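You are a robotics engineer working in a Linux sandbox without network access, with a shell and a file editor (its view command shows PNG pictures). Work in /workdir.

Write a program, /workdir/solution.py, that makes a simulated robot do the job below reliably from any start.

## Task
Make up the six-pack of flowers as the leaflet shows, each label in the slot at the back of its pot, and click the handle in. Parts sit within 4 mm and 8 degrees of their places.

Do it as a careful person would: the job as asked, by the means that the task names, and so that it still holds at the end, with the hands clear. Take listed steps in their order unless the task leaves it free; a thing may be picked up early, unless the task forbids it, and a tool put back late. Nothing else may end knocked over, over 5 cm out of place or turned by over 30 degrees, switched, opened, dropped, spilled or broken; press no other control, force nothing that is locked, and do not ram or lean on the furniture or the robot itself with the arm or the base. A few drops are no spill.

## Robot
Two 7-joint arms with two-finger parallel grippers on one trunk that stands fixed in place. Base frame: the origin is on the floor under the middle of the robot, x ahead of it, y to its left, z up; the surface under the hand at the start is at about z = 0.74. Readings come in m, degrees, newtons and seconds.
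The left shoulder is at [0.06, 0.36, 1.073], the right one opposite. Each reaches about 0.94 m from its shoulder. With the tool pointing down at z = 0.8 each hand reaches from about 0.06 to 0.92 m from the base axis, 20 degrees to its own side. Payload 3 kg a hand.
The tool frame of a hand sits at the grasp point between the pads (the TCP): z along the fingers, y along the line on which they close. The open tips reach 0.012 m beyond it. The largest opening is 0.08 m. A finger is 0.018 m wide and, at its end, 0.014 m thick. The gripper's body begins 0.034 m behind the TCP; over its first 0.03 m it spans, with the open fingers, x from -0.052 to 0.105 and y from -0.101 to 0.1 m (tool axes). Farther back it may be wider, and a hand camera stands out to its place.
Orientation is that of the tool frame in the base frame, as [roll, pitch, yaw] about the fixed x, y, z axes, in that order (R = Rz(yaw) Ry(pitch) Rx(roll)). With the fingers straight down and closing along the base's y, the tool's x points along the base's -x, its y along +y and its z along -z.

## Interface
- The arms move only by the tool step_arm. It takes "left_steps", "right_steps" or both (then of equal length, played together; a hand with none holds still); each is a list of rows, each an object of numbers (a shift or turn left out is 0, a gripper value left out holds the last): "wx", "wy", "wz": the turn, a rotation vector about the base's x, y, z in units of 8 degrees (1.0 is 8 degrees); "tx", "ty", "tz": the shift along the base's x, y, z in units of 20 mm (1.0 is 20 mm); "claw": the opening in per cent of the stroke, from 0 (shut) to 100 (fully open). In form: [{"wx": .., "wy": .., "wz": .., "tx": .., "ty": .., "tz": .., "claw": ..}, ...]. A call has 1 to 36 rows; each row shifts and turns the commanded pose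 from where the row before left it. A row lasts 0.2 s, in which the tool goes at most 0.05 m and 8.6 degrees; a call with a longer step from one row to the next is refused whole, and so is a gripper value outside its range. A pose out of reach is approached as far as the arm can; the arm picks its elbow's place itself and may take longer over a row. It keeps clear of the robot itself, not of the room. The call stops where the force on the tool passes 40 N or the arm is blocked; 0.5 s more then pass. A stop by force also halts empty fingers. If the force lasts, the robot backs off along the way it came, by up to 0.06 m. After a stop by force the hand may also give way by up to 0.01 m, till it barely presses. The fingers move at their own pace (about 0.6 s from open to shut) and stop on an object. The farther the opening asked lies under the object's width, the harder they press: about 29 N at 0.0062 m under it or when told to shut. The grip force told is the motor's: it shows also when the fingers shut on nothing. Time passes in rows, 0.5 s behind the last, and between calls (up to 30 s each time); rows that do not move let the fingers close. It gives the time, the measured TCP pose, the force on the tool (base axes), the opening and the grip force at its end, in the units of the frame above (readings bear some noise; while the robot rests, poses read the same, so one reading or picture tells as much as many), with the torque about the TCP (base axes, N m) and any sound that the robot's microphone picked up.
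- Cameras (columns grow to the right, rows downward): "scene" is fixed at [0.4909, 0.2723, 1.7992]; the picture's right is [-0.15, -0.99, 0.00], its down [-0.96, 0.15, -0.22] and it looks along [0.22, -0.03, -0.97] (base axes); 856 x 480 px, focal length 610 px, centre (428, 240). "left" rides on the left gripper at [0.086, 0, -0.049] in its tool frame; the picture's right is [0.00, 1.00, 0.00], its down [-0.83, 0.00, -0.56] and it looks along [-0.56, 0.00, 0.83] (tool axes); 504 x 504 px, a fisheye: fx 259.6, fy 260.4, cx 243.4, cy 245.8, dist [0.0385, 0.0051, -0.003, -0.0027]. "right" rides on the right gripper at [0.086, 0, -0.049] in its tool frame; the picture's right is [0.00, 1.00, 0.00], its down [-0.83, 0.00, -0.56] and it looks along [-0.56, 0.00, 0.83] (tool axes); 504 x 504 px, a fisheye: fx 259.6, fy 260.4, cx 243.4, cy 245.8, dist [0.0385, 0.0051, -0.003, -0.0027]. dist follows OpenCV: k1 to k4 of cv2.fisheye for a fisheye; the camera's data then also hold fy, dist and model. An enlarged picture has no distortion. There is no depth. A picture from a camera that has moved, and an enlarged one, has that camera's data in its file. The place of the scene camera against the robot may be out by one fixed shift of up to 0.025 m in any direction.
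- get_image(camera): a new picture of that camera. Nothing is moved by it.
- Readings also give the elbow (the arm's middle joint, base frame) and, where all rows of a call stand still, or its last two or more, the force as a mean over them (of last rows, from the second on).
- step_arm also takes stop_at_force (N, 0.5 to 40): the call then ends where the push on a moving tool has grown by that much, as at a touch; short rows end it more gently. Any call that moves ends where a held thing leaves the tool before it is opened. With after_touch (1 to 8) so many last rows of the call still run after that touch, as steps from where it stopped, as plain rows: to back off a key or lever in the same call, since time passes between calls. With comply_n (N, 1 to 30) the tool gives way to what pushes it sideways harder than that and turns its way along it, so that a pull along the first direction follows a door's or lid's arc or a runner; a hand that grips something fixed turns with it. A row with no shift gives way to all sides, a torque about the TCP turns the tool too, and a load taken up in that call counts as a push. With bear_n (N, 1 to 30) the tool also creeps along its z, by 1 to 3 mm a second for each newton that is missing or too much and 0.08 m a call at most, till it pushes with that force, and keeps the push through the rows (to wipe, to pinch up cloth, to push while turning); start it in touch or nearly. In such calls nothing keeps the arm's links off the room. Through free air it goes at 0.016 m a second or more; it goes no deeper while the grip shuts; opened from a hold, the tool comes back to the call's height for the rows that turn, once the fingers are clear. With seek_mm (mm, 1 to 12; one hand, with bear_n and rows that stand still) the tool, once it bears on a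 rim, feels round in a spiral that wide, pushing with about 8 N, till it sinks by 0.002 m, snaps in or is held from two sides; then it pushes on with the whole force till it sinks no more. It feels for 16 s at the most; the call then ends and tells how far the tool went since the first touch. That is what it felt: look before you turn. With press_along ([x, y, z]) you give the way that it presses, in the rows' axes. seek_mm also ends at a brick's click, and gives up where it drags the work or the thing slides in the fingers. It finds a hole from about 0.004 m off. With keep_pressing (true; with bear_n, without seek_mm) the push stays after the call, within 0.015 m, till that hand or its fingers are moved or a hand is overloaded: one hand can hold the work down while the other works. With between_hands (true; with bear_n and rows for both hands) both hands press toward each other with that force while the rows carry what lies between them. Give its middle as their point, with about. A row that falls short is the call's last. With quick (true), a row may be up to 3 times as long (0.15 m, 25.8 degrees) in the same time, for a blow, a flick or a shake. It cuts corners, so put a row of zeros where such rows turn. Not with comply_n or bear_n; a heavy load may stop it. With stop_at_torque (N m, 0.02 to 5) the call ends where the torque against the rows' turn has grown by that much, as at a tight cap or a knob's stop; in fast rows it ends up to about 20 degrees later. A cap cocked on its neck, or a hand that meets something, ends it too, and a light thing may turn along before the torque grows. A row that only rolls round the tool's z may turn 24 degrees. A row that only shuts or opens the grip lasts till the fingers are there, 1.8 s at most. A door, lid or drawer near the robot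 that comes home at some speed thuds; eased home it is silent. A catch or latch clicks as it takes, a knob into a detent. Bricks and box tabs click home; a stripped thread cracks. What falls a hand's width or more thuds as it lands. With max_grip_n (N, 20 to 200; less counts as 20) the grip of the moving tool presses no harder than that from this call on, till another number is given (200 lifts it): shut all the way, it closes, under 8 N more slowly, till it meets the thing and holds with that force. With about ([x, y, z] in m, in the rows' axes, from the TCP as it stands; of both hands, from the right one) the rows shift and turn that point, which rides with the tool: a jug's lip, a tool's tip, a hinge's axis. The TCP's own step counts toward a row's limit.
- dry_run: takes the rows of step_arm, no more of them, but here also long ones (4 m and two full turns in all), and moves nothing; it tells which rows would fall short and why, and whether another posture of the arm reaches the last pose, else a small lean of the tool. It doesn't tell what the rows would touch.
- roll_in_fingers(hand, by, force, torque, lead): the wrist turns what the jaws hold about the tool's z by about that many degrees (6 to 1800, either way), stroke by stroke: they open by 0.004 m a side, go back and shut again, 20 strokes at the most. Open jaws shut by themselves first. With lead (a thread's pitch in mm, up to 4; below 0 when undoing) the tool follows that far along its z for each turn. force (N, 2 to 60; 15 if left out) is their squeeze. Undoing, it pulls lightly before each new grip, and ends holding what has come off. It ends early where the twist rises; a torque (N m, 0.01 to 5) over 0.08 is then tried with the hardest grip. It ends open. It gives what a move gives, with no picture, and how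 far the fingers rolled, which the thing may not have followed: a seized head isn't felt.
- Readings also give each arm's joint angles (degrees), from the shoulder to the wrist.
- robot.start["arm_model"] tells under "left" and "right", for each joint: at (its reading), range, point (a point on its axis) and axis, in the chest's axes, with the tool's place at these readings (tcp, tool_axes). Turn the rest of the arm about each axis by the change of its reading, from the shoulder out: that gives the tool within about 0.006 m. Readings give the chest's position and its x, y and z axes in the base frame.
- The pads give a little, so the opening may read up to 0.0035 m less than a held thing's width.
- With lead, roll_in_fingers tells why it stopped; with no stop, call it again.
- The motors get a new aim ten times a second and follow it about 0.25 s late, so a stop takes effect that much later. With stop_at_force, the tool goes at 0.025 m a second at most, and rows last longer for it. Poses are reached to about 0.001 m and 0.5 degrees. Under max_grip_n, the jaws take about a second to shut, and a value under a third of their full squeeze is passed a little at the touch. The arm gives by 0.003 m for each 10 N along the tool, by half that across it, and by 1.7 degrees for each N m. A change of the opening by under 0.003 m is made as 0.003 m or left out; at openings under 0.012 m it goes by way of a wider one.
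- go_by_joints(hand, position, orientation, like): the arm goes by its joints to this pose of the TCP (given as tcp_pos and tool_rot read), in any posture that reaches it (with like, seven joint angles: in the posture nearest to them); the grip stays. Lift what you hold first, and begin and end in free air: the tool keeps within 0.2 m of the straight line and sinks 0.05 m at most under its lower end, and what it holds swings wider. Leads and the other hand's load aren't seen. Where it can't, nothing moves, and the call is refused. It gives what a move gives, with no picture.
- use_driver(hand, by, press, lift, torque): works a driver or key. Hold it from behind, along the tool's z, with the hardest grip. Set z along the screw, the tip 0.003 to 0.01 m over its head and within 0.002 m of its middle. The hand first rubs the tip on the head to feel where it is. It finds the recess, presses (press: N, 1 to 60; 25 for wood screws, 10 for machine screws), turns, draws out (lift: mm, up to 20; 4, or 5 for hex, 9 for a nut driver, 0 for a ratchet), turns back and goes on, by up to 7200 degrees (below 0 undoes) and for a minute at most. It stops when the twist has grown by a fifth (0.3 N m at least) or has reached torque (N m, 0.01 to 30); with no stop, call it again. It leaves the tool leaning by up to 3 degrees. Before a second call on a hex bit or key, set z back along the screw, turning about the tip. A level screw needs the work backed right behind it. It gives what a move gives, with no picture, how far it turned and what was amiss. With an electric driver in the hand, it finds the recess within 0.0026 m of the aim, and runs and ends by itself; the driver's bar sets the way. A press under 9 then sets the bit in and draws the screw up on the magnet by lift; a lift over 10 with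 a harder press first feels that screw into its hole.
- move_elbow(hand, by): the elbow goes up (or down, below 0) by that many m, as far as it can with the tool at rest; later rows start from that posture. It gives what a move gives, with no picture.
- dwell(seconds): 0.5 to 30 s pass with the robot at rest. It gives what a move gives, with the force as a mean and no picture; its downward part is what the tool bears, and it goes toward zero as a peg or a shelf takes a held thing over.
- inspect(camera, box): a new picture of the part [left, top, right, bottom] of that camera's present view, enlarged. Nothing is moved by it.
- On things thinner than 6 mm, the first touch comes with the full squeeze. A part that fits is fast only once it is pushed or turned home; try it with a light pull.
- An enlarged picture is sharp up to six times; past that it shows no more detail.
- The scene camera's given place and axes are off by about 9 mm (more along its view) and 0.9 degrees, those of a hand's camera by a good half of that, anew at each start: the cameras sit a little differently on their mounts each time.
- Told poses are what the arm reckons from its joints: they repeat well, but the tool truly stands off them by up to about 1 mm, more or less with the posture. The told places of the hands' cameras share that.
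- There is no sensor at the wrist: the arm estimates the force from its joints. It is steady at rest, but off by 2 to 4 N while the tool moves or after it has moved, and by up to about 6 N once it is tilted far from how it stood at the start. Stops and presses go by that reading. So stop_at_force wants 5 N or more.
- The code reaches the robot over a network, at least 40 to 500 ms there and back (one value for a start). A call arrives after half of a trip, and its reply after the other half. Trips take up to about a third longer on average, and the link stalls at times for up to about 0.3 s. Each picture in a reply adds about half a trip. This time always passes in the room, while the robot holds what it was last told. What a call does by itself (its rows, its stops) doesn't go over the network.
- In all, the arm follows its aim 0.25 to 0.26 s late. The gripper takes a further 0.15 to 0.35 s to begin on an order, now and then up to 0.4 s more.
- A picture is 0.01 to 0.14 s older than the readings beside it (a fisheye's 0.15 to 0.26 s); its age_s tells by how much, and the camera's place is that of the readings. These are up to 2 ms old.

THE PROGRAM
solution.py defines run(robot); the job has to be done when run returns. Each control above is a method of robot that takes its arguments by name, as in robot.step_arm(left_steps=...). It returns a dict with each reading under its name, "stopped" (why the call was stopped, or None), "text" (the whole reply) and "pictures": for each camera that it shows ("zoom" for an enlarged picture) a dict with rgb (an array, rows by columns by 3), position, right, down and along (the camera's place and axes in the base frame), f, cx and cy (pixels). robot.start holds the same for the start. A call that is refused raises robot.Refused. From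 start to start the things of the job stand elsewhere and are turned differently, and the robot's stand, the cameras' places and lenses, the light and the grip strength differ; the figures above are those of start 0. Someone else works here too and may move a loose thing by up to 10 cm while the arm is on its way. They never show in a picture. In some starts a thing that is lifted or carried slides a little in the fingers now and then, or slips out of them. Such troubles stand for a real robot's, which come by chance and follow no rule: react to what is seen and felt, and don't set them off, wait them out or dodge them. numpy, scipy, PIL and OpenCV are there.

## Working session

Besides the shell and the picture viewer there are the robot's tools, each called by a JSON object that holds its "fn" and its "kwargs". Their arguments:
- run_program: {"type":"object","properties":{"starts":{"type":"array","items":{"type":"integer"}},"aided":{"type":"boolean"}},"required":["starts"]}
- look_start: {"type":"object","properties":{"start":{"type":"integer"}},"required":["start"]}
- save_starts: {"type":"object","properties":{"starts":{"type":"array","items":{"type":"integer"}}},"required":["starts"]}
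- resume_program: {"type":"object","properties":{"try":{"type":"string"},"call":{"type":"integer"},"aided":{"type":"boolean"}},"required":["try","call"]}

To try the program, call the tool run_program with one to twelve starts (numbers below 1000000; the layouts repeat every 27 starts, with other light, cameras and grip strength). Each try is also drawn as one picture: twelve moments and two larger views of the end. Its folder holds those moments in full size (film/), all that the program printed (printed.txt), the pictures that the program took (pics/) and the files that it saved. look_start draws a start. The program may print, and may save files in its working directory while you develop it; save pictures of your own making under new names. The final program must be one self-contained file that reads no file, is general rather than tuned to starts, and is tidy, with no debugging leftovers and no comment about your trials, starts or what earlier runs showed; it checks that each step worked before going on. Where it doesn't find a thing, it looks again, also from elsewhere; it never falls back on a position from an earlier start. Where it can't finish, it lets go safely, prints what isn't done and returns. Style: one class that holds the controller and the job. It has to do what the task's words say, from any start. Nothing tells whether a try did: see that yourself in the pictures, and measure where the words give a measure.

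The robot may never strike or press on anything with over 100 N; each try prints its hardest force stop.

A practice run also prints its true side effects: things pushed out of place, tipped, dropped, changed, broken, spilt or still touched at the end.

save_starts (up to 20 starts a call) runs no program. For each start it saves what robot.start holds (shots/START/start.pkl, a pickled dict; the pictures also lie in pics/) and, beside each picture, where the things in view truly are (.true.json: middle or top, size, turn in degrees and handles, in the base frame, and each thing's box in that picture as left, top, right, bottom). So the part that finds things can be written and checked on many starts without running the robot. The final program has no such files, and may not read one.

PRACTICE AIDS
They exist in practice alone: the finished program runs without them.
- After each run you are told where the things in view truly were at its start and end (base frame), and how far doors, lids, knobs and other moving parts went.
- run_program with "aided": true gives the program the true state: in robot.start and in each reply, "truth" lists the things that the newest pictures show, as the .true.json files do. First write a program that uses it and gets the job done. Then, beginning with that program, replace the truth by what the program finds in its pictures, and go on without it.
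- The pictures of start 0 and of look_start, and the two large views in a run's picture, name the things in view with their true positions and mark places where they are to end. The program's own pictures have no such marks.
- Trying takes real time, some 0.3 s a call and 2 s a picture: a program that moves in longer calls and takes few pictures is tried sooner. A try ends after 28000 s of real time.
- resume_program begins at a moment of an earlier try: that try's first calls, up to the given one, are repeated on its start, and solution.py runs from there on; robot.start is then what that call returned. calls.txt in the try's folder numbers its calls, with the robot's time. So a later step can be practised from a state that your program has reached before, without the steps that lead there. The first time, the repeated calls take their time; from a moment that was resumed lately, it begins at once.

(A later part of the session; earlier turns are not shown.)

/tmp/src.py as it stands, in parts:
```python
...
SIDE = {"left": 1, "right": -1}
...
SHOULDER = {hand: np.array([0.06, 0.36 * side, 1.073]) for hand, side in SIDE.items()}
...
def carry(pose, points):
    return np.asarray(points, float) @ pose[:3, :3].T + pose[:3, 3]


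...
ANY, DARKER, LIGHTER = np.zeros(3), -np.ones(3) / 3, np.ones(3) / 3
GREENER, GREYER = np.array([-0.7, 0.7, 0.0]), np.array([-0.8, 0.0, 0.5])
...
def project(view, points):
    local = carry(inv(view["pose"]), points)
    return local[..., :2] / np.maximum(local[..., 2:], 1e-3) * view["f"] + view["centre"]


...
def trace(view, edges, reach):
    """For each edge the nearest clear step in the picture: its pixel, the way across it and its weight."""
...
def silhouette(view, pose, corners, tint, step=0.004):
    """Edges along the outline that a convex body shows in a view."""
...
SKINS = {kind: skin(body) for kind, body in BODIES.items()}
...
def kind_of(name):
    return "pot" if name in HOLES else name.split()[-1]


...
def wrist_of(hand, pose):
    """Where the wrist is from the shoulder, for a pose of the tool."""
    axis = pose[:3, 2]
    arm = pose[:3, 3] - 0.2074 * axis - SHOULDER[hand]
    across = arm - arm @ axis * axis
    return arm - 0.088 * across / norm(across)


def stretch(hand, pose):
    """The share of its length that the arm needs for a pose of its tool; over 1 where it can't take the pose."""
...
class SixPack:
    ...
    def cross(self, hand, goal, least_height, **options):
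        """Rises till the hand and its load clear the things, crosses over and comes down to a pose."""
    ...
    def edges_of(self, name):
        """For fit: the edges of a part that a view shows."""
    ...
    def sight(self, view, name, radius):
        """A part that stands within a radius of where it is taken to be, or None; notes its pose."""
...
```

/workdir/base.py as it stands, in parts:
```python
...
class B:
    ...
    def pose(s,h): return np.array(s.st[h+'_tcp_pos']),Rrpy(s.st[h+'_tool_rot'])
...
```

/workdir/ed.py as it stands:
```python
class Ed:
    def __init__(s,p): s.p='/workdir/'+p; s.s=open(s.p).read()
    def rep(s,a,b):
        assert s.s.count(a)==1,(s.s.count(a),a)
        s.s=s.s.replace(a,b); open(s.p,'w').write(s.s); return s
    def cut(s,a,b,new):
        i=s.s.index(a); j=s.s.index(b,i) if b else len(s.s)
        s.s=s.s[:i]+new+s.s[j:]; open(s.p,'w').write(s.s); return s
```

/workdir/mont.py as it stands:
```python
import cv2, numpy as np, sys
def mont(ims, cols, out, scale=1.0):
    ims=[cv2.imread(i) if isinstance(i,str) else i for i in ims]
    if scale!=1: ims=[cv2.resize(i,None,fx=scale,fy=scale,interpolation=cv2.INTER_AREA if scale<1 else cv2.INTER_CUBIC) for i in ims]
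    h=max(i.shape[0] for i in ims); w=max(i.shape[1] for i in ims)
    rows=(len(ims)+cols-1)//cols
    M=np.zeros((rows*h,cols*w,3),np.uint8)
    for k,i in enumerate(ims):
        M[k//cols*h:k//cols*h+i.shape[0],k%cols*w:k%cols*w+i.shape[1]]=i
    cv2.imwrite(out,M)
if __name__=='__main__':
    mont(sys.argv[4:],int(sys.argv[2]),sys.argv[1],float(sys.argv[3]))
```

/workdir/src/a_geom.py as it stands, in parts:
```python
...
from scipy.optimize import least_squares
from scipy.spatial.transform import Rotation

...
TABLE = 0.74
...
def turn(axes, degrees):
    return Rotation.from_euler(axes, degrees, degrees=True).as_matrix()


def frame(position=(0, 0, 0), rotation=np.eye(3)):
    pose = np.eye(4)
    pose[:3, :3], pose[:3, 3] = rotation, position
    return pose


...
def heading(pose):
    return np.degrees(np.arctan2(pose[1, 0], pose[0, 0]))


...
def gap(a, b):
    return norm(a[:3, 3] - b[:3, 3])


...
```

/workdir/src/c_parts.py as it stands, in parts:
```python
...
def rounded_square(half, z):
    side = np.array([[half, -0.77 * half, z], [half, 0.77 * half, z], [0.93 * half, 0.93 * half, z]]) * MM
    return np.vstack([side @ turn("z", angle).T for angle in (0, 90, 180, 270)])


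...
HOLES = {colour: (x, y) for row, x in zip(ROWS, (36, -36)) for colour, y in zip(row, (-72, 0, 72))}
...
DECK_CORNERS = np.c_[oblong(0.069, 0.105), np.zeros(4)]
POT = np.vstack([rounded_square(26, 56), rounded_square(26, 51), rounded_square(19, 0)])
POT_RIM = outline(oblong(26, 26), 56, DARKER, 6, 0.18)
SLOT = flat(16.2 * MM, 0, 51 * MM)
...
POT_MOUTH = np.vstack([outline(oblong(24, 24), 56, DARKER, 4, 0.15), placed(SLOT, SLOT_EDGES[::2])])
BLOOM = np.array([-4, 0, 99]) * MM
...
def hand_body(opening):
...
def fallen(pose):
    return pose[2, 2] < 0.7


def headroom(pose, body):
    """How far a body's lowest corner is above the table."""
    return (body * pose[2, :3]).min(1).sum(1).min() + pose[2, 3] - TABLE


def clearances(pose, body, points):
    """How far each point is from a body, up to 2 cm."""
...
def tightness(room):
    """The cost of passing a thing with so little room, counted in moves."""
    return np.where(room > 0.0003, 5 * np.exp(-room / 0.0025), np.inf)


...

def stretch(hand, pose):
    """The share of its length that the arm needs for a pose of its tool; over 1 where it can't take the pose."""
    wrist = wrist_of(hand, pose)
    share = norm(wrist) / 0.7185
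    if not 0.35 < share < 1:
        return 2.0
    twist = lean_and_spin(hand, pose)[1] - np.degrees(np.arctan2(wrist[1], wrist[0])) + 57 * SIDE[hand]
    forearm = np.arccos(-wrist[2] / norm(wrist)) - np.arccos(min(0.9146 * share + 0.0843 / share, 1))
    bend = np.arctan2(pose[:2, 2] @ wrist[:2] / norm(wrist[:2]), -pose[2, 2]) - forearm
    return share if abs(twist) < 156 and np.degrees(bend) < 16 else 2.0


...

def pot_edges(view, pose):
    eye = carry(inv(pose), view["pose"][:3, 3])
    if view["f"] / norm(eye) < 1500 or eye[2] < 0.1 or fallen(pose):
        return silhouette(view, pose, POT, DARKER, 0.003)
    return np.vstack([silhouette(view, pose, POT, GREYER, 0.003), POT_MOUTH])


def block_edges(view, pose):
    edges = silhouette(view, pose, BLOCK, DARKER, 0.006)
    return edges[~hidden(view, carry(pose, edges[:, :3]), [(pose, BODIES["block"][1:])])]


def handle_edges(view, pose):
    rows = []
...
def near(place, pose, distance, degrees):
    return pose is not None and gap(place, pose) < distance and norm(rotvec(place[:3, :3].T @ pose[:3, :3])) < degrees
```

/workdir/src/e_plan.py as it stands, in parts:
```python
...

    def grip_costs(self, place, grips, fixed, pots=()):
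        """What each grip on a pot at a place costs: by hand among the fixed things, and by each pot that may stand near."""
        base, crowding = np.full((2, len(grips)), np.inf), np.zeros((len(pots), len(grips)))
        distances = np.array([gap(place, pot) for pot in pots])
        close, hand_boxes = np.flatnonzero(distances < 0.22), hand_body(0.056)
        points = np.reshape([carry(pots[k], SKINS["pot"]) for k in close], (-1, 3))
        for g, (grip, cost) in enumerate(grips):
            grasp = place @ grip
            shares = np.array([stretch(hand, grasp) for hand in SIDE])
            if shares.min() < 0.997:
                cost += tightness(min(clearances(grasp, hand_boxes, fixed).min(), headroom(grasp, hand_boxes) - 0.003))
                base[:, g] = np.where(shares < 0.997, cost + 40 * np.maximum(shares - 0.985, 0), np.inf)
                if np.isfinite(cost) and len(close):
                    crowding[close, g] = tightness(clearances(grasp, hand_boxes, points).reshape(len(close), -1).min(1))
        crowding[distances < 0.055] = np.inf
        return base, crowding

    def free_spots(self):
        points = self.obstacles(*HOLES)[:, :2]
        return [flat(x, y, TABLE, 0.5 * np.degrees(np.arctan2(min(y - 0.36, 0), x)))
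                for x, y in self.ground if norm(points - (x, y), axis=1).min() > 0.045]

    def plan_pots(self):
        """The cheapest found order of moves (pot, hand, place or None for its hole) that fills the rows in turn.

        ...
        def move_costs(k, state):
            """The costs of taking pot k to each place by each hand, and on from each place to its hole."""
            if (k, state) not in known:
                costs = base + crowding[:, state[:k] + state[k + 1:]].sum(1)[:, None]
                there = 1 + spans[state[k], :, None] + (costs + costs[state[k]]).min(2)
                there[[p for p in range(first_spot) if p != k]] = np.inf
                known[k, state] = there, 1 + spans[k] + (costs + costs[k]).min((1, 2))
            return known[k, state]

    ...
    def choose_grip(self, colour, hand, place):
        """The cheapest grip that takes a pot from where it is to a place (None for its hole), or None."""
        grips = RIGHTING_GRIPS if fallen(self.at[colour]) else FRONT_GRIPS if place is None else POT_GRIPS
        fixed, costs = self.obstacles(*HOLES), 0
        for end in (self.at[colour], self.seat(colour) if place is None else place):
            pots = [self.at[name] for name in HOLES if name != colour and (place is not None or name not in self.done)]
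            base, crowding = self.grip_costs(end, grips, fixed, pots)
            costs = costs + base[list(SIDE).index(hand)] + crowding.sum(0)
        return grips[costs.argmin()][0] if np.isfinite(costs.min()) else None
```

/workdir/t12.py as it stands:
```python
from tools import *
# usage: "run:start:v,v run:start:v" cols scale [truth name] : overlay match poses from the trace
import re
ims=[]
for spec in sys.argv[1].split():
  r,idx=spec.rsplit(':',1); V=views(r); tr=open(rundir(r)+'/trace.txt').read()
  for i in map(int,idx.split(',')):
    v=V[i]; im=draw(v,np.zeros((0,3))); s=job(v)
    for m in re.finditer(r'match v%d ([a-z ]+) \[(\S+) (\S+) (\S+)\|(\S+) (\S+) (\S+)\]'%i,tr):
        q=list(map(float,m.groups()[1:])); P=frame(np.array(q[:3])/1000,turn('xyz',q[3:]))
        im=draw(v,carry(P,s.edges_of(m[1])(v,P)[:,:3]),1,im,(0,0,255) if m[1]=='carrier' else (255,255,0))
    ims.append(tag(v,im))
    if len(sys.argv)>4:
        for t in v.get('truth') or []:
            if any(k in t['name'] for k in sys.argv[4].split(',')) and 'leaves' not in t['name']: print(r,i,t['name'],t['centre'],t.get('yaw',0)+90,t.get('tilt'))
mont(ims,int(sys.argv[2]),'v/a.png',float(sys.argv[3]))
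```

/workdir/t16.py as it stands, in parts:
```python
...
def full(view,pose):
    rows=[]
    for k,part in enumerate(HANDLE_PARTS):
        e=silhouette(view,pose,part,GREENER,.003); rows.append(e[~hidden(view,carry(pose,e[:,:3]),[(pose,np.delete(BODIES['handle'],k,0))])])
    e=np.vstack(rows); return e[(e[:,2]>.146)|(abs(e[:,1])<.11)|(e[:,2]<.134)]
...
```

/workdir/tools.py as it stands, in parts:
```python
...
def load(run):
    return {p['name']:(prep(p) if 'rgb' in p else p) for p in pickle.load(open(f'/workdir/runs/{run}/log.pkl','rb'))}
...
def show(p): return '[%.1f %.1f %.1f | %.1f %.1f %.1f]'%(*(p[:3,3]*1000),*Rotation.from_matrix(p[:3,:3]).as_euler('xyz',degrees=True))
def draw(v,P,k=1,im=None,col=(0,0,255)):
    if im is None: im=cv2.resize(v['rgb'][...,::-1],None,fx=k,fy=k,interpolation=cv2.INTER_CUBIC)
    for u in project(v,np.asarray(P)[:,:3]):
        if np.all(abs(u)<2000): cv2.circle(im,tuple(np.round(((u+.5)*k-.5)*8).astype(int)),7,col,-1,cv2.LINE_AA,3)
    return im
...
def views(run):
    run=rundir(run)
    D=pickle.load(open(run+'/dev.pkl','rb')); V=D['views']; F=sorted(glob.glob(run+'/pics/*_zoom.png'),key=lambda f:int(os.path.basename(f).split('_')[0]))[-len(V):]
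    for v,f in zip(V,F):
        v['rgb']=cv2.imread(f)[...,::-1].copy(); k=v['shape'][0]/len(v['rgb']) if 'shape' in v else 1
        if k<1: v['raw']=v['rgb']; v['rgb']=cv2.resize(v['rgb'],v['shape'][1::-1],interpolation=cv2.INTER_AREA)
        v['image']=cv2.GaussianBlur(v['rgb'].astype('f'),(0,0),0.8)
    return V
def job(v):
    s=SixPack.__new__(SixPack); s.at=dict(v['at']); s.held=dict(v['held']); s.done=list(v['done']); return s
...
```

```bash
cd /workdir && awk '($1>=13 && $1<=50)' runs/031_start66/trace.txt | grep -v plan_ | cut -c1-170; awk '($1>=99 && $1<=143)' runs/031_start66/trace.txt | cut -c1-170; python3 - <<'EOF'
from tools import *
V=pickle.load(open('runs/031_start66/dev.pkl','rb'))['views']
for v in V:
    if 14<v['call']<50 and v['hand']=='left': print(v['n'],v['call'],show(v['tool']),v['joints'],round(stretch('left',v['tool']),3))
EOF
```

```text
 13    TRUE pink flower [0.87, 0.05, 0.768] -10 tilt 0 was [0.868, 0.05, 0.828]
 13  match v3 pink [869.9 50.2 740.1|0.0 -0.0 -9.8] 0.90
 13 < put_pot True
 13 > take_pot red left None
 15  match v4 red [837.5 -85.6 740.1|0.0 0.0 -17.2] 0.98
 15  match v4 red slot [853.2 -90.5 791.1|0.0 0.0 -17.3] 1.00
 17  match v5 red [837.5 -86.1 740.2|0.0 0.0 -17.4] 0.85
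 18  move left STOP [828.9 -82.2 803.3|179.7 -45.0 -17.1] err [-1.9  1.4  8.2] F [ 1.5 -1.4  2.4] w 0.0696 2 (left hand): the arm was blocked (forearm on something out
 19 < take_pot False
 19 > search (red pink orange white)
 22 < search v6
 22 > take_pot red left None
 25  match v7 red [837.5 -86.0 740.1|0.0 -0.0 -17.3] 0.98
 25  match v7 red slot [853.2 -90.9 791.1|0.0 0.0 -17.2] 1.00
 27  match v8 red [837.6 -86.1 740.1|0.0 -0.0 -17.3] 0.86
 28  move left SHORT [832.2 -86.7 804.1|179.8 -45.7 -17.2] err [ 1.4 -2.8  9. ] F [-0.1  1.4 -1. ] w 0.0696 
 29  move left SHORT [822.2 -79.1 820.4|-179.6 -44.4 -17.6] err [-1.6  2.5 -9.9] F [1.9 0.1 0.2] w 0.0696 
 29 < take_pot False
 29 > search (red pink orange white)
 32 < search v9
 32 > take_pot red left None
 35  match v10 red [837.5 -86.0 740.1|0.0 0.0 -17.3] 0.96
 35  match v10 red slot [853.2 -90.9 791.1|0.0 0.0 -17.3] 1.00
 37  match v11 red [837.6 -86.3 740.1|0.0 0.0 -17.3] 0.86
 38  move left SHORT [831.7 -86.9 804.9|179.6 -45.7 -16.9] err [ 0.9 -3.   9.8] F [-0.1  1.   0.3] w 0.0696 
 39  move left SHORT [823.1 -78.3 820.0|-179.7 -44.5 -17.4] err [-0.9  3.1 -9.6] F [ 0.6 -0.3 -1.2] w 0.0696 
 39 < take_pot False
 39 > search (red pink orange white)
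 42 < search v12
 42 > take_pot red left None
 45  match v13 red [837.6 -85.9 740.1|0.0 0.0 -17.3] 0.98
 45  match v13 red slot [853.3 -90.8 791.1|0.0 0.0 -17.3] 1.00
 47  match v14 red [837.7 -86.0 740.1|0.0 -0.0 -17.3] 0.86
 49  claw left 0 -> 0.0516
 49 < take_pot True
 49 > put_pot red left None
 99  TEXT stopped in row 14 (right hand): the held thing left the tool; the commanded pose is now the measured one
 99  SLIP [831.4 -27.9 855.0|-179.7 -50.0 -12.5] 0.0371
100 claw right 0.07 -> 0.0702
100 > search (white)
102    TRUE white flower [0.76, 0.029, 0.763] 96 tilt 83 was [0.928, -0.121, 0.768]
102  match v32 white None 0.58
104  match v33 white None 0.53
106  match v34 white [787.0 30.8 758.8|0.0 82.2 -172.8] 0.81
106 < search v32
106 > search (white)
108  match v35 white [787.4 28.9 758.8|0.0 82.2 -175.1] 0.88
108 < search v35
108 plan_righting white -> ((white right [598.7 211.3 740.0|0.0 0.0 -7.0]))
108 > take_pot white right [598.7 211.3 740.0|0.0 0.0 -7.0]
110  match v36 white [790.9 31.2 758.8|-0.0 82.2 -176.2] 0.55
113  match v37 white [787.6 29.9 758.8|-0.0 82.2 -174.4] 0.49
113 < take_pot False
113 > search (white)
115  match v38 white [787.1 28.8 758.8|0.0 82.2 -175.4] 0.85
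115 < search v38
115 plan_righting white -> ((white right [598.7 211.3 740.0|0.0 0.0 -7.0]))
115 > take_pot white right [598.7 211.3 740.0|0.0 0.0 -7.0]
117  match v39 white [790.4 32.4 758.8|0.0 82.2 -171.9] 0.51
120  match v40 white [787.6 30.1 758.8|0.0 82.2 -174.2] 0.58
120 < take_pot False
120 > search (white)
122  match v41 white [786.9 29.3 758.8|0.0 82.2 -175.5] 0.83
122 < search v41
122 plan_righting white -> ((white right [598.7 211.3 740.0|0.0 0.0 -7.0]))
122 > take_pot white right [598.7 211.3 740.0|0.0 0.0 -7.0]
124  match v42 white [791.0 32.1 758.8|-0.0 82.2 -172.3] 0.59
127  match v43 white [787.4 29.9 758.8|-0.0 82.2 -174.3] 0.59
127 < take_pot False
127 > search (white)
129  match v44 white [787.1 29.1 758.8|0.0 82.2 -175.1] 0.86
129 < search v44
129 plan_righting white -> ((white right [598.7 211.3 740.0|0.0 0.0 -7.0]))
129 > take_pot white right [598.7 211.3 740.0|0.0 0.0 -7.0]
131  match v45 white [787.9 30.3 758.8|0.0 82.2 -175.6] 0.53
133  match v46 white [787.7 29.5 758.8|0.0 82.2 -176.8] 0.50
135  claw right 0 -> 0.0516
135 < take_pot True
135 > put_pot white right [598.7 211.3 740.0|0.0 0.0 -7.0]
138    HELD white true-believed(tool) [-0.6 -0.4 -0.1] tilt 2 believed 0.2 w 0.0516
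138  match v47 white [597.7 212.4 801.4|0.2 0.4 -6.8] 0.61
140  move right STOP [576.2 215.0 793.0|176.4 -70.3 -3.4] err [0.4 0.3 9.6] F [-2.   0.8 -0.8] w 0.0516 2 (right hand): touch; the commanded pose now l
141  claw right 0.058 -> 0.0577
143    TRUE white flower [0.599, 0.211, 0.768] -97 tilt 0 was [0.598, 0.213, 0.828]
143  match v48 white [598.7 209.9 740.1|-0.0 -0.0 -6.5] 0.55
143 < put_pot True
143 plan_pots -> ((white left None))
143 > take_pot white left None
4 15 [816.2 -83.8 864.7 | -179.8 -45.2 -18.0] [27.7, 65.2, 1.3, 61.1, -43.5, 12.1, -130.8] 0.947
5 17 [823.8 -81.4 830.3 | 179.6 -45.0 -17.1] [27.2, 71.6, 1.7, 54.5, -42.6, 12.3, -131.7] 0.964
7 25 [816.5 -84.1 864.8 | 179.7 -44.6 -18.1] [26.8, 65.4, 3.0, 60.8, -42.7, 12.7, -132.8] 0.948
8 27 [823.8 -81.6 830.3 | -179.8 -45.1 -17.5] [27.5, 71.6, 1.2, 54.4, -42.6, 12.5, -131.5] 0.964
10 35 [817.1 -84.0 864.6 | 179.6 -44.8 -18.3] [28.1, 65.3, 0.6, 61.2, -38.6, 11.5, -135.1] 0.949
11 37 [824.0 -81.4 829.6 | -179.7 -44.8 -17.7] [28.6, 71.5, -0.6, 54.8, -38.4, 12.0, -134.2] 0.965
13 45 [815.4 -83.7 863.8 | -179.9 -45.0 -18.4] [29.6, 64.9, -1.7, 62.2, -36.9, 10.7, -135.0] 0.947
14 47 [823.8 -80.8 830.6 | -179.8 -44.8 -17.5] [29.4, 71.2, -2.0, 55.4, -36.2, 11.6, -134.9] 0.964
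```

```bash
cd /workdir && grep "blocked" runs/031_start66/trace.txt | cut -c100-300; sed -n '102,104p' runs/031_start66/calls.txt; cat runs/031_start66/printed.txt | head; python3 t12.py "031:66:5,32,33,36,37,42" 3 0.8; python3 - <<'EOF'
from tools import *
V=pickle.load(open('runs/031_start66/dev.pkl','rb'))['views']
v=V[5]; print({k:show(p) for k,p in v['at'].items()})
for v in V[:16]: print(v['n'],v['hand'],show(v['bodies']['right'][0]))
EOF
```

```text
 0.0696 2 (left hand): the arm was blocked (forearm on something out
102 233.8 s inspect
103 236.2 s step_arm
104 236.4 s inspect
{'carrier': '[729.0 211.4 740.0 | 0.0 0.0 -3.0]', 'handle stand': '[840.6 507.0 745.0 | 0.0 -0.0 1.7]', 'handle': '[840.6 507.0 745.0 | 0.0 -0.0 1.7]', 'block': '[612.0 -45.1 740.0 | -0.0 0.0 -13.2]', 'red': '[837.5 -85.6 740.1 | 0.0 0.0 -17.2]', 'white': '[925.9 -124.0 740.0 | 0.0 0.0 -10.6]', 'empty deck': '[635.6 529.1 756.8 | -0.1 0.1 -10.3]', 'deck': '[729.5 210.3 769.5 | -0.1 0.1 -2.9]', 'yellow': '[765.0 209.5 745.0 | 0.0 0.0 -3.0]', 'purple': '[761.2 137.6 745.0 | 0.0 0.0 -3.0]', 'orange': '[568.7 91.3 740.0 | 0.0 0.0 -12.6]', 'pink': '[869.9 50.2 740.1 | 0.0 -0.0 -9.8]'}
0 left [651.7 -523.2 979.9 | -173.3 -8.0 -40.3]
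1 left [651.7 -523.2 979.9 | -173.3 -8.0 -40.3]
2 left [651.8 -523.4 979.8 | -173.3 -8.0 -40.3]
3 left [651.8 -523.1 979.8 | -173.3 -8.0 -40.3]
4 left [651.8 -523.2 979.9 | -173.3 -8.0 -40.3]
5 left [651.7 -523.4 979.9 | -173.3 -8.0 -40.3]
6 right [784.9 -16.3 1112.7 | -179.9 -29.9 0.0]
7 left [651.8 -523.1 980.2 | -173.8 -7.8 -40.4]
8 left [651.9 -523.1 980.2 | -173.8 -7.8 -40.4]
9 right [785.2 -17.6 1113.5 | -179.7 -29.9 -0.3]
10 left [652.2 -523.0 979.9 | -173.6 -7.8 -40.2]
11 left [652.0 -523.1 980.1 | -173.6 -7.8 -40.2]
12 right [784.8 -17.3 1112.9 | -179.9 -29.8 -0.1]
13 left [651.9 -523.3 980.0 | -173.6 -7.9 -40.5]
14 left [651.8 -523.3 980.0 | -173.6 -7.9 -40.5]
15 left [651.4 -523.6 980.1 | -173.6 -7.9 -40.6]
```

View /workdir/v/a.png

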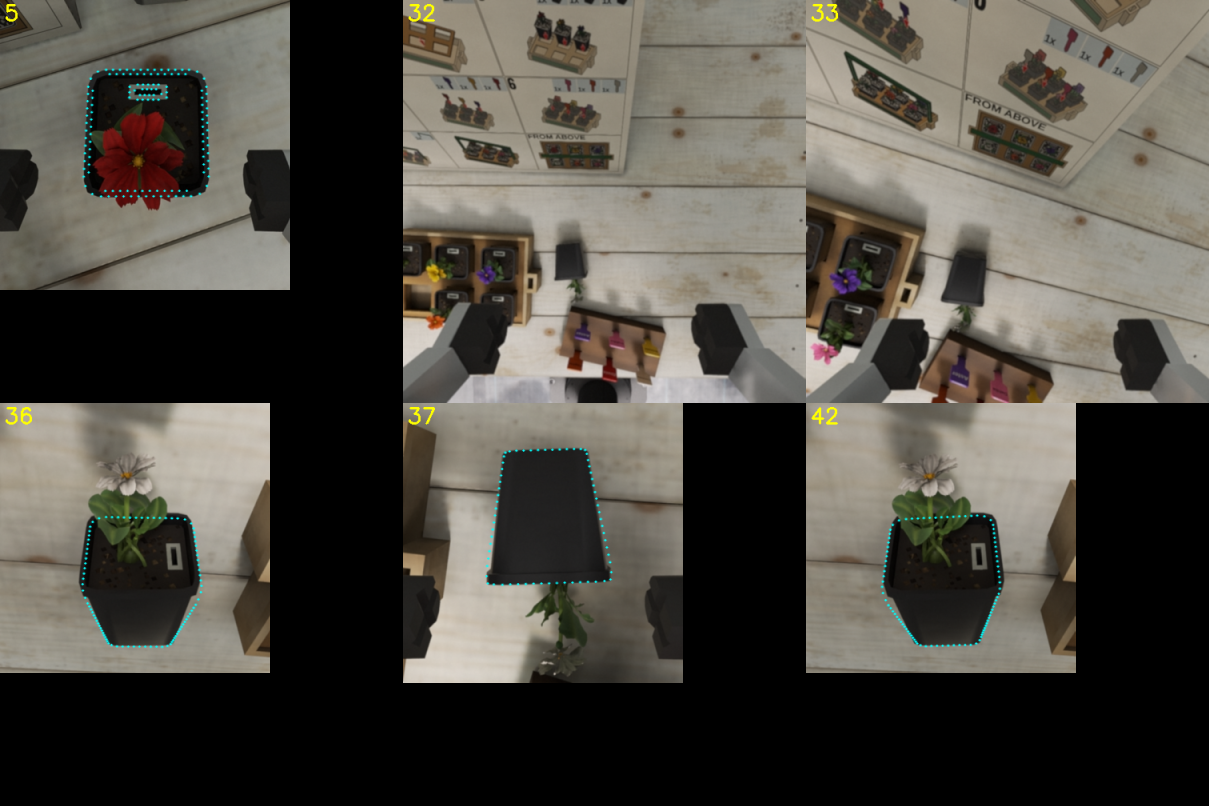

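```bash
cd /workdir && cat > fk.py <<'EOF'
from tools import *
ST=pickle.load(open(sorted(glob.glob('/workdir/shots/*/start.pkl'))[0],'rb'))
def fk(hand,q):
    m=ST['arm_model'][hand]; P=np.array(m['point']+[m['tcp']],float); A=np.array(m['axis'],float)
    for k in range(7):
        R=Rotation.from_rotvec(A[k]/norm(A[k])*np.radians(q[k]-m['at'][k])).as_matrix()
        P[k+1:]=(P[k+1:]-P[k])@R.T+P[k]; A[k+1:]=A[k+1:]@R.T
    return P+(0,0,1.073),A
if __name__=='__main__':
  V=pickle.load(open('runs/031_start66/dev.pkl','rb'))['views']
  for i,dz in ((5,.027),(8,.026),(11,.025),(14,.035)):
    v=V[i]; P,A=fk('left',v['joints']); d=np.array([.006,-.003,-dz]); W=P[5]+d
    print(i,'W',W,'model',SHOULDER['left']+wrist_of('left',v['tool'])+d,'a6',A[5],'a5',A[4])
    for name in ('block','orange'):
        pts=carry(v['at'][name],SKINS[kind_of(name)])-W
        t=pts@A[5]; r=norm(pts-t[:,None]*A[5],axis=1)
        for lo,hi in ((-.1,-.05),(-.05,0),(0,.05),(.05,.09),(.09,.13)):
            m=(t>lo)&(t<=hi)
            if m.any(): print('  ',name,lo,hi,round(r[m].min(),3),end='')
        print()
EOF
python3 fk.py; ls runs/031_start66/film | head -20
```

```text
5 W [0.67  0.035 0.908] model [0.646 0.011 0.893] a6 [0.703 0.479 0.526] a5 [-0.708  0.391  0.589]
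   block -0.1 -0.05 0.056
   orange -0.1 -0.05 0.101
8 W [0.67  0.034 0.91 ] model [0.646 0.01  0.894] a6 [0.701 0.474 0.533] a5 [-0.71   0.389  0.588]
   block -0.1 -0.05 0.057
   orange -0.1 -0.05 0.1
11 W [0.668 0.033 0.909] model [0.647 0.01  0.895] a6 [0.694 0.51  0.508] a5 [-0.712  0.378  0.592]
   block -0.1 -0.05 0.06
   orange -0.1 -0.05 0.104
14 W [0.667 0.032 0.899] model [0.646 0.01  0.886] a6 [0.689 0.524 0.501] a5 [-0.713  0.369  0.596]
   block -0.1 -0.05 0.048
   orange -0.1 -0.05 0.094
00_202s.png
01_228s.png
02_246s.png
03_283s.png
04_319s.png
05_341s.png
06_379s.png
07_400s.png
08_450s.png
09_512s.png
10_541s.png
11_604s.png
```

View /workdir/runs/031_start66/film.png

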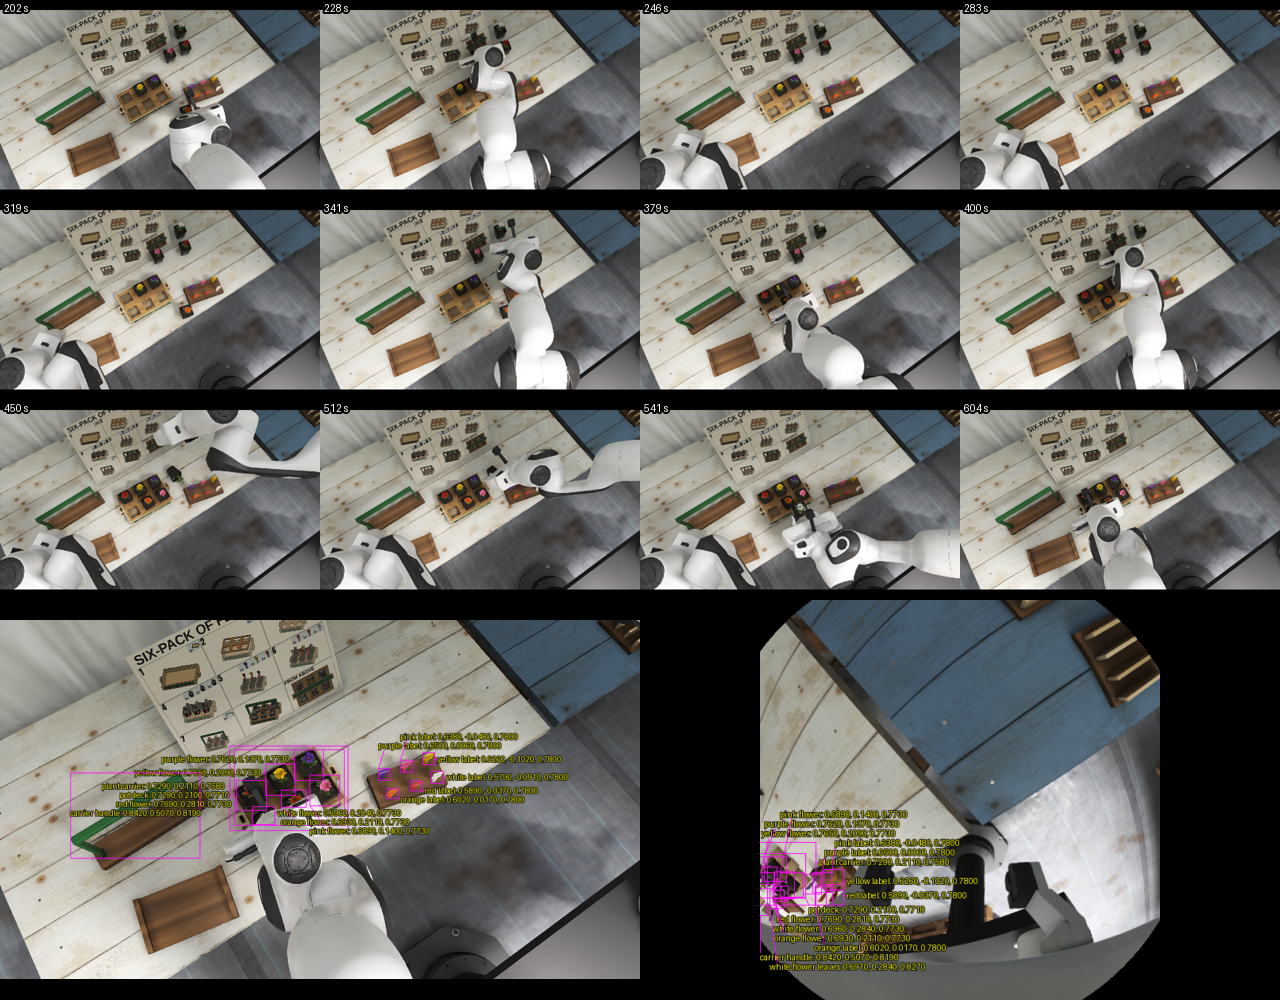

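```bash
cd /workdir && cat > t20.py <<'EOF'
from fk import *
def posture(hand,pose,damp=.1,n=4):
    axis = pose[:3, 2]; arm = pose[:3, 3] - 0.2074 * axis - SHOULDER[hand]
    across = arm - arm @ axis * axis; across/=norm(across); first=across
    for _ in range(n):
        w=arm-.088*across; R=norm(w)
        p=np.arccos(-w[2]/R)-np.arccos(min((R*R+.0476)/(.7856*R),1))-.211
        d=np.r_[np.sin(p)*w[:2]/norm(w[:2]),-np.cos(p)]
        a=d-d@axis*axis
        a=a+first*(max(-a@first,0)+damp)
        across=a/norm(a)
    return SHOULDER[hand]+arm-.088*across, SIDE[hand]*np.cross(across,axis)*-1
rows=[]
for r in glob.glob('runs/02[13]_*')+glob.glob('runs/03*'):
    for v in pickle.load(open(r+'/dev.pkl','rb'))['views']:
        if 'joints' not in v: continue
        h=v['hand']; p=v['tool']
        if p[2,3]>.88 or p[2,2]<-.88: continue
        P,A=fk(h,v['joints']); true=P[5]-SIDE[h]*.075*A[5]
        row=[v['joints'][5],v['joints'][4]*SIDE[h],v['joints'][2],true[2]-p[2,3],h=='left']
        for damp in (0.02,.1,.3,100):
            W,a=posture(h,p,damp); e=W+.075*a-true; row+=[norm(e),e[2]]
        rows.append(row)
rows=np.array(rows); print(len(rows), fk('right',ST['arm_model']['right']['at'])[1][5])
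for L in (1,0):
  m=rows[:,4]==L
  for k in range(4): print(L,m.sum(),np.percentile(rows[m,5+2*k],(50,90,100)),np.percentile(rows[m,6+2*k],(0,10,50,90,100)))
print(rows[np.argsort(rows[:,3])[:14]])
EOF
python3 t20.py
```

```text
343 [-0.25   0.968 -0.   ]
1 282 [0.023 0.118 0.225] [-0.048 -0.004  0.001  0.027  0.143]
1 282 [0.02  0.073 0.184] [-0.048 -0.005  0.     0.012  0.111]
1 282 [0.029 0.085 0.171] [-0.045 -0.006  0.     0.012  0.079]
1 282 [0.053 0.101 0.185] [-0.038 -0.008  0.003  0.012  0.042]
0 61 [0.02  0.049 0.092] [-0.009 -0.003  0.002  0.018  0.041]
0 61 [0.017 0.052 0.086] [-0.007 -0.004  0.002  0.017  0.037]
0 61 [0.016 0.046 0.069] [-0.015 -0.008  0.001  0.014  0.027]
0 61 [0.024 0.072 0.086] [-0.067 -0.009 -0.001  0.009  0.013]
[[ 18.9    47.9   -12.4     0.059   0.      0.002  -0.      0.001  -0.      0.009  -0.003   0.046  -0.014]
 [-23.3   -47.1    -8.7     0.063   1.      0.212   0.143   0.184   0.111   0.154   0.079   0.109   0.042]
 [-23.3   -47.1    -8.7     0.063   1.      0.212   0.143   0.184   0.111   0.154   0.079   0.109   0.042]
 [ 12.1   -43.5     1.3     0.065   1.      0.02   -0.001   0.016  -0.001   0.025  -0.      0.052   0.003]
 [ 12.3   -42.6     1.7     0.065   1.      0.02   -0.      0.016  -0.      0.024  -0.      0.049   0.003]
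 [ 12.5   -42.6     1.2     0.065   1.      0.019  -0.001   0.015  -0.001   0.024  -0.001   0.049   0.002]
 [ 10.7   -36.9    -1.7     0.065   1.      0.015  -0.      0.011  -0.      0.02   -0.      0.046   0.004]
 [-22.9   -35.8   -30.2     0.066   1.      0.176   0.082   0.05    0.002   0.064   0.006   0.084   0.013]
 [-22.9   -35.8   -30.2     0.066   1.      0.176   0.082   0.05    0.002   0.064   0.006   0.084   0.013]
 [ 11.6   -36.2    -2.      0.066   1.      0.012  -0.      0.009  -0.      0.018  -0.      0.043   0.003]
 [ -1.4     4.3   -42.5     0.066   0.      0.088   0.039   0.082   0.035   0.066   0.025   0.007  -0.001]
 [-23.3   -46.     -9.5     0.066   1.      0.208   0.138   0.178   0.104   0.147   0.074   0.104   0.039]
 [ 11.5   -38.6     0.6     0.066   1.      0.017  -0.      0.015  -0.001   0.024  -0.      0.048   0.004]
 [ 12.    -38.4    -0.6     0.066   1.      0.014  -0.001   0.011  -0.001   0.02   -0.001   0.045   0.003]]
```

```bash
cd /workdir && cat > /tmp/e.py <<'EOF'
import sys; sys.path.insert(0,'/workdir')
from ed import Ed
c=Ed('src/c_parts.py')
c.rep('''def stretch(hand, pose):''','''def forearm_pitch(wrist):
    """The angle from the vertical of the line from the elbow down to the wrist."""
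    return np.arccos(-wrist[2] / norm(wrist)) - np.arccos(min(1.273 * norm(wrist) + 0.0606 / norm(wrist), 1))


def wrist_balls(hand, pose):
    """The middles of two balls that hold the wrist and the forearm's fork, which bulges toward the other arm."""
    axis, wrist = pose[:3, 2], wrist_of(hand, pose)
    flange, pitch = pose[:3, 3] - 0.2074 * axis, forearm_pitch(wrist) - 0.21
    outward = (flange - SHOULDER[hand] - wrist) / 0.088
    forearm = np.r_[np.sin(pitch) * wrist[:2] / norm(wrist[:2]), -np.cos(pitch)]
    across = forearm - forearm @ axis * axis + (max(-forearm @ outward, 0) + 0.2) * outward
    across /= norm(across)
    return flange - 0.088 * across + np.outer((0, 0.075 * SIDE[hand]), np.cross(axis, across))


def brushing(distance):
    """The cost of a thing so far from the middle of a wrist ball, counted in moves."""
    return np.minimum(4 * np.exp((0.058 - distance) / 0.008), 12)


def stretch(hand, pose):''')
c.rep('''    forearm = np.arccos(-wrist[2] / norm(wrist)) - np.arccos(min(0.9146 * share + 0.0843 / share, 1))
    bend = np.arctan2(pose[:2, 2] @ wrist[:2] / norm(wrist[:2]), -pose[2, 2]) - forearm
''','''    bend = np.arctan2(pose[:2, 2] @ wrist[:2] / norm(wrist[:2]), -pose[2, 2]) - forearm_pitch(wrist)
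''')
c.rep('''POT = np.vstack([rounded_square(26, 56), rounded_square(26, 51), rounded_square(19, 0)])
''','''POT_LIP = np.vstack([rounded_square(26, 56), rounded_square(26, 51)])
POT_CUP = np.vstack([rounded_square(24, 52), rounded_square(19, 0)])
''')
c.cut('def pot_edges(','def block_edges','''def pot_edges(view, pose):
    eye = carry(inv(pose), view["pose"][:3, 3])
    into_mouth = view["f"] / norm(eye) > 1500 and eye[2] > 0.1 and not fallen(pose)
    rows = [POT_MOUTH] if into_mouth else []
    for part, other in ((POT_LIP, POT_CUP), (POT_CUP, POT_LIP)):
        edges = silhouette(view, pose, part, GREYER if into_mouth else DARKER, 0.003)
        hull = cv2.convexHull(project(view, carry(pose, other)).astype(np.float32))
        pixels = project(view, carry(pose, edges[:, :3])).tolist()
        rows.append(edges[[k for k, pixel in enumerate(pixels) if cv2.pointPolygonTest(hull, pixel, False) < 0]])
    return np.vstack(rows)


''')
e=Ed('src/e_plan.py')
e.cut('    def grip_costs(','    def free_spots','''    def grip_costs(self, place, grips, fixed, pots=()):
        """What each grip of each hand on a pot at a place costs: among the fixed things, and by each pot that may stand near."""
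        base, crowding = np.full((2, len(grips)), np.inf), np.zeros((len(pots), 2, len(grips)), np.float32)
        distances, blooms = np.array([gap(place, pot) for pot in pots]), np.reshape([carry(pot, BLOOM) for pot in pots], (-1, 3))
        close, hand_boxes = np.flatnonzero(distances < 0.22), hand_body(0.056)
        points = np.reshape([carry(pots[k], SKINS["pot"]) for k in close], (-1, 3))
        for g, (grip, cost) in enumerate(grips):
            grasp = place @ grip
            shares = [stretch(hand, grasp) for hand in SIDE]
            if min(shares) > 0.997:
                continue
            cost += tightness(min(clearances(grasp, hand_boxes, fixed).min(), headroom(grasp, hand_boxes) - 0.003))
            if np.isfinite(cost) and len(close):
                crowding[close, :, g] = tightness(clearances(grasp, hand_boxes, points).reshape(len(close), -1).min(1))[:, None]
            for h, hand in enumerate(SIDE):
                if np.isfinite(cost) and shares[h] <= 0.997:
                    balls = wrist_balls(hand, grasp)
                    nearest = min(cdist(balls, fixed).min(), balls[:, 2].min() - TABLE)
                    base[h, g] = cost + 40 * max(shares[h] - 0.985, 0) + brushing(nearest)
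                    crowding[:, h, g] += brushing(cdist(balls, blooms).min(0) - 0.008)
        crowding[distances < 0.055] = np.inf
        return base, crowding

''')
e.rep('''state[k + 1:]].sum(1)[:, None]''','''state[k + 1:]].sum(1)''')
e.rep('''            costs = costs + base[list(SIDE).index(hand)] + crowding.sum(0)''','''            costs = costs + (base + crowding.sum(0))[list(SIDE).index(hand)]''')
Ed('src/a_geom.py').rep('''from scipy.spatial.transform''','''from scipy.spatial.distance import cdist
from scipy.spatial.transform''')
EOF
python3 /tmp/e.py; cat > t18.py <<'EOF'
from tools import *
import tools,re
V=views('031:66'); st=pickle.load(open('runs/031_start66/dev.pkl','rb'))['state']; tr=open('runs/031_start66/trace.txt').read()
_f=fit
for m in re.finditer(r'match v(\d+) ([a-z]+) \[(\S+) (\S+) (\S+)\|(\S+) (\S+) (\S+)\] (\S+)',tr):
    v=V[int(m[1])]
    if m[2] not in HOLES or m[2] in dict(v['held'].values()) or m[2] not in v['at'] or v['n'] in range(6,30): continue
    q=list(map(float,m.groups()[2:8])); P=frame(np.array(q[:3])/1000,turn('xyz',q[3:])); s=job(v); S=[]
    def fit(*a,**k):
        r=_f(*a,**k); S.append(r[1]); return r
    tools.fit=fit; s.at[m[2]]=P
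    p=s.sight(v,m[2],.008); tools.fit=fit=_f
    T=[np.array(t['centre']) for t in v['truth'] if t['name']==m[2]+' flower']
    if T: print(v['n'],m[2],m[9],'%.2f'%max(S),((carry(P,(0,0,.028))-T[0])*1000).round(1)[:2],p is not None and ((carry(p,(0,0,.028))-T[0])*1000).round(1)[:2],p is not None and round(heading(p),1))
s=job(V[3]); s.ground=st['ground']; t=time.time(); p=s.plan_pots()
print(p and [(c,hd[0],None if q is None else (q[:2,3]*1000).round().tolist()) for c,hd,q in p],time.time()-t)
EOF
python3 t18.py
```

```text
0 pink 0.89 0.90 [-0.2  0.8] [-0.1  0.8] -8.9
1 pink 0.87 0.86 [-0.4  0.9] [-0.4  0.8] -8.9
3 pink 0.90 0.90 [-0.1  0.2] [-0.1  0.2] -9.8
4 red 0.98 0.98 [-0.5  1.4] [-0.5  1.3] -17.2
5 red 0.85 0.86 [-0.5  0.9] [-0.6  0.9] -17.4
30 white 0.98 0.98 [-0.8 -1.9] [-0.9 -2. ] -11.5
31 white 0.91 0.93 [-0.7 -1.4] [-0.7 -1.3] -11.5
34 white 0.81 0.73 [-0.5 -1.7] [-0.6 -0.1] -173.4
35 white 0.88 0.98 [-0.2 -2.5] [-0.2 -2.8] -174.3
36 white 0.55 0.54 [3.2 0.4] [ 0.  -1.2] -176.5
37 white 0.49 0.60 [-0.  -1.8] [ 3.7 -1.3] -174.6
38 white 0.85 0.97 [-0.6 -2.4] [-0.7 -2.8] -174.7
39 white 0.51 0.54 [ 2.9 -0.5] [ 3.1 -0.3] -171.7
40 white 0.58 0.59 [ 0.  -1.7] [ 3.7 -1.2] -174.5
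41 white 0.83 0.99 [-0.8 -1.9] [-0.9 -2.5] -174.5
42 white 0.59 0.61 [ 3.5 -0.6] [3.5 0.7] -174.5
43 white 0.59 0.63 [-0.2 -1.9] [-0.3 -1.1] -174.5
44 white 0.86 0.99 [-0.5 -2.3] [-0.6 -2.6] -174.6
45 white 0.53 0.54 [ 0.2 -0.8] [-0.  -1.4] -176.6
46 white 0.50 0.56 [ 0. -1.] [ 4.  -0.9] -174.4
48 white 0.55 0.59 [-0.3 -1.1] [-0.4 -1.1] -6.5
49 white 0.70 0.70 [-0.9  1.3] [-0.9  1.3] -6.8
50 white 0.84 0.85 [-0.8  0.8] [-0.8  0.8] -96.7
53 white 0.72 0.72 [-0.3  0.7] [-0.3  0.6] -3.2
[('red', 'l', None), ('orange', 'l', None), ('pink', 'l', None), ('white', 'r', [779.0, -69.0]), ('white', 'l', None)] 5.899620294570923
```

```bash
cd /workdir && cat > t21.py <<'EOF'
from tools import *
V=views('031:66'); ims=[]
P=frame((.7875,.0299,.7588),turn('xyz',(0,82.2,-174.4)))
for i in (36,37):
    v=V[i]; s=job(v); e=s.edges_of('white')(v,P)
    im=draw(v,carry(P,e[:,:3]),2,None,(255,255,0)); im=((im/255)**.6*255).astype('u1'); ims.append(im)
mont(ims,2,'v/a.png',.9)
EOF
python3 t21.py
```

```text
(no output)
```

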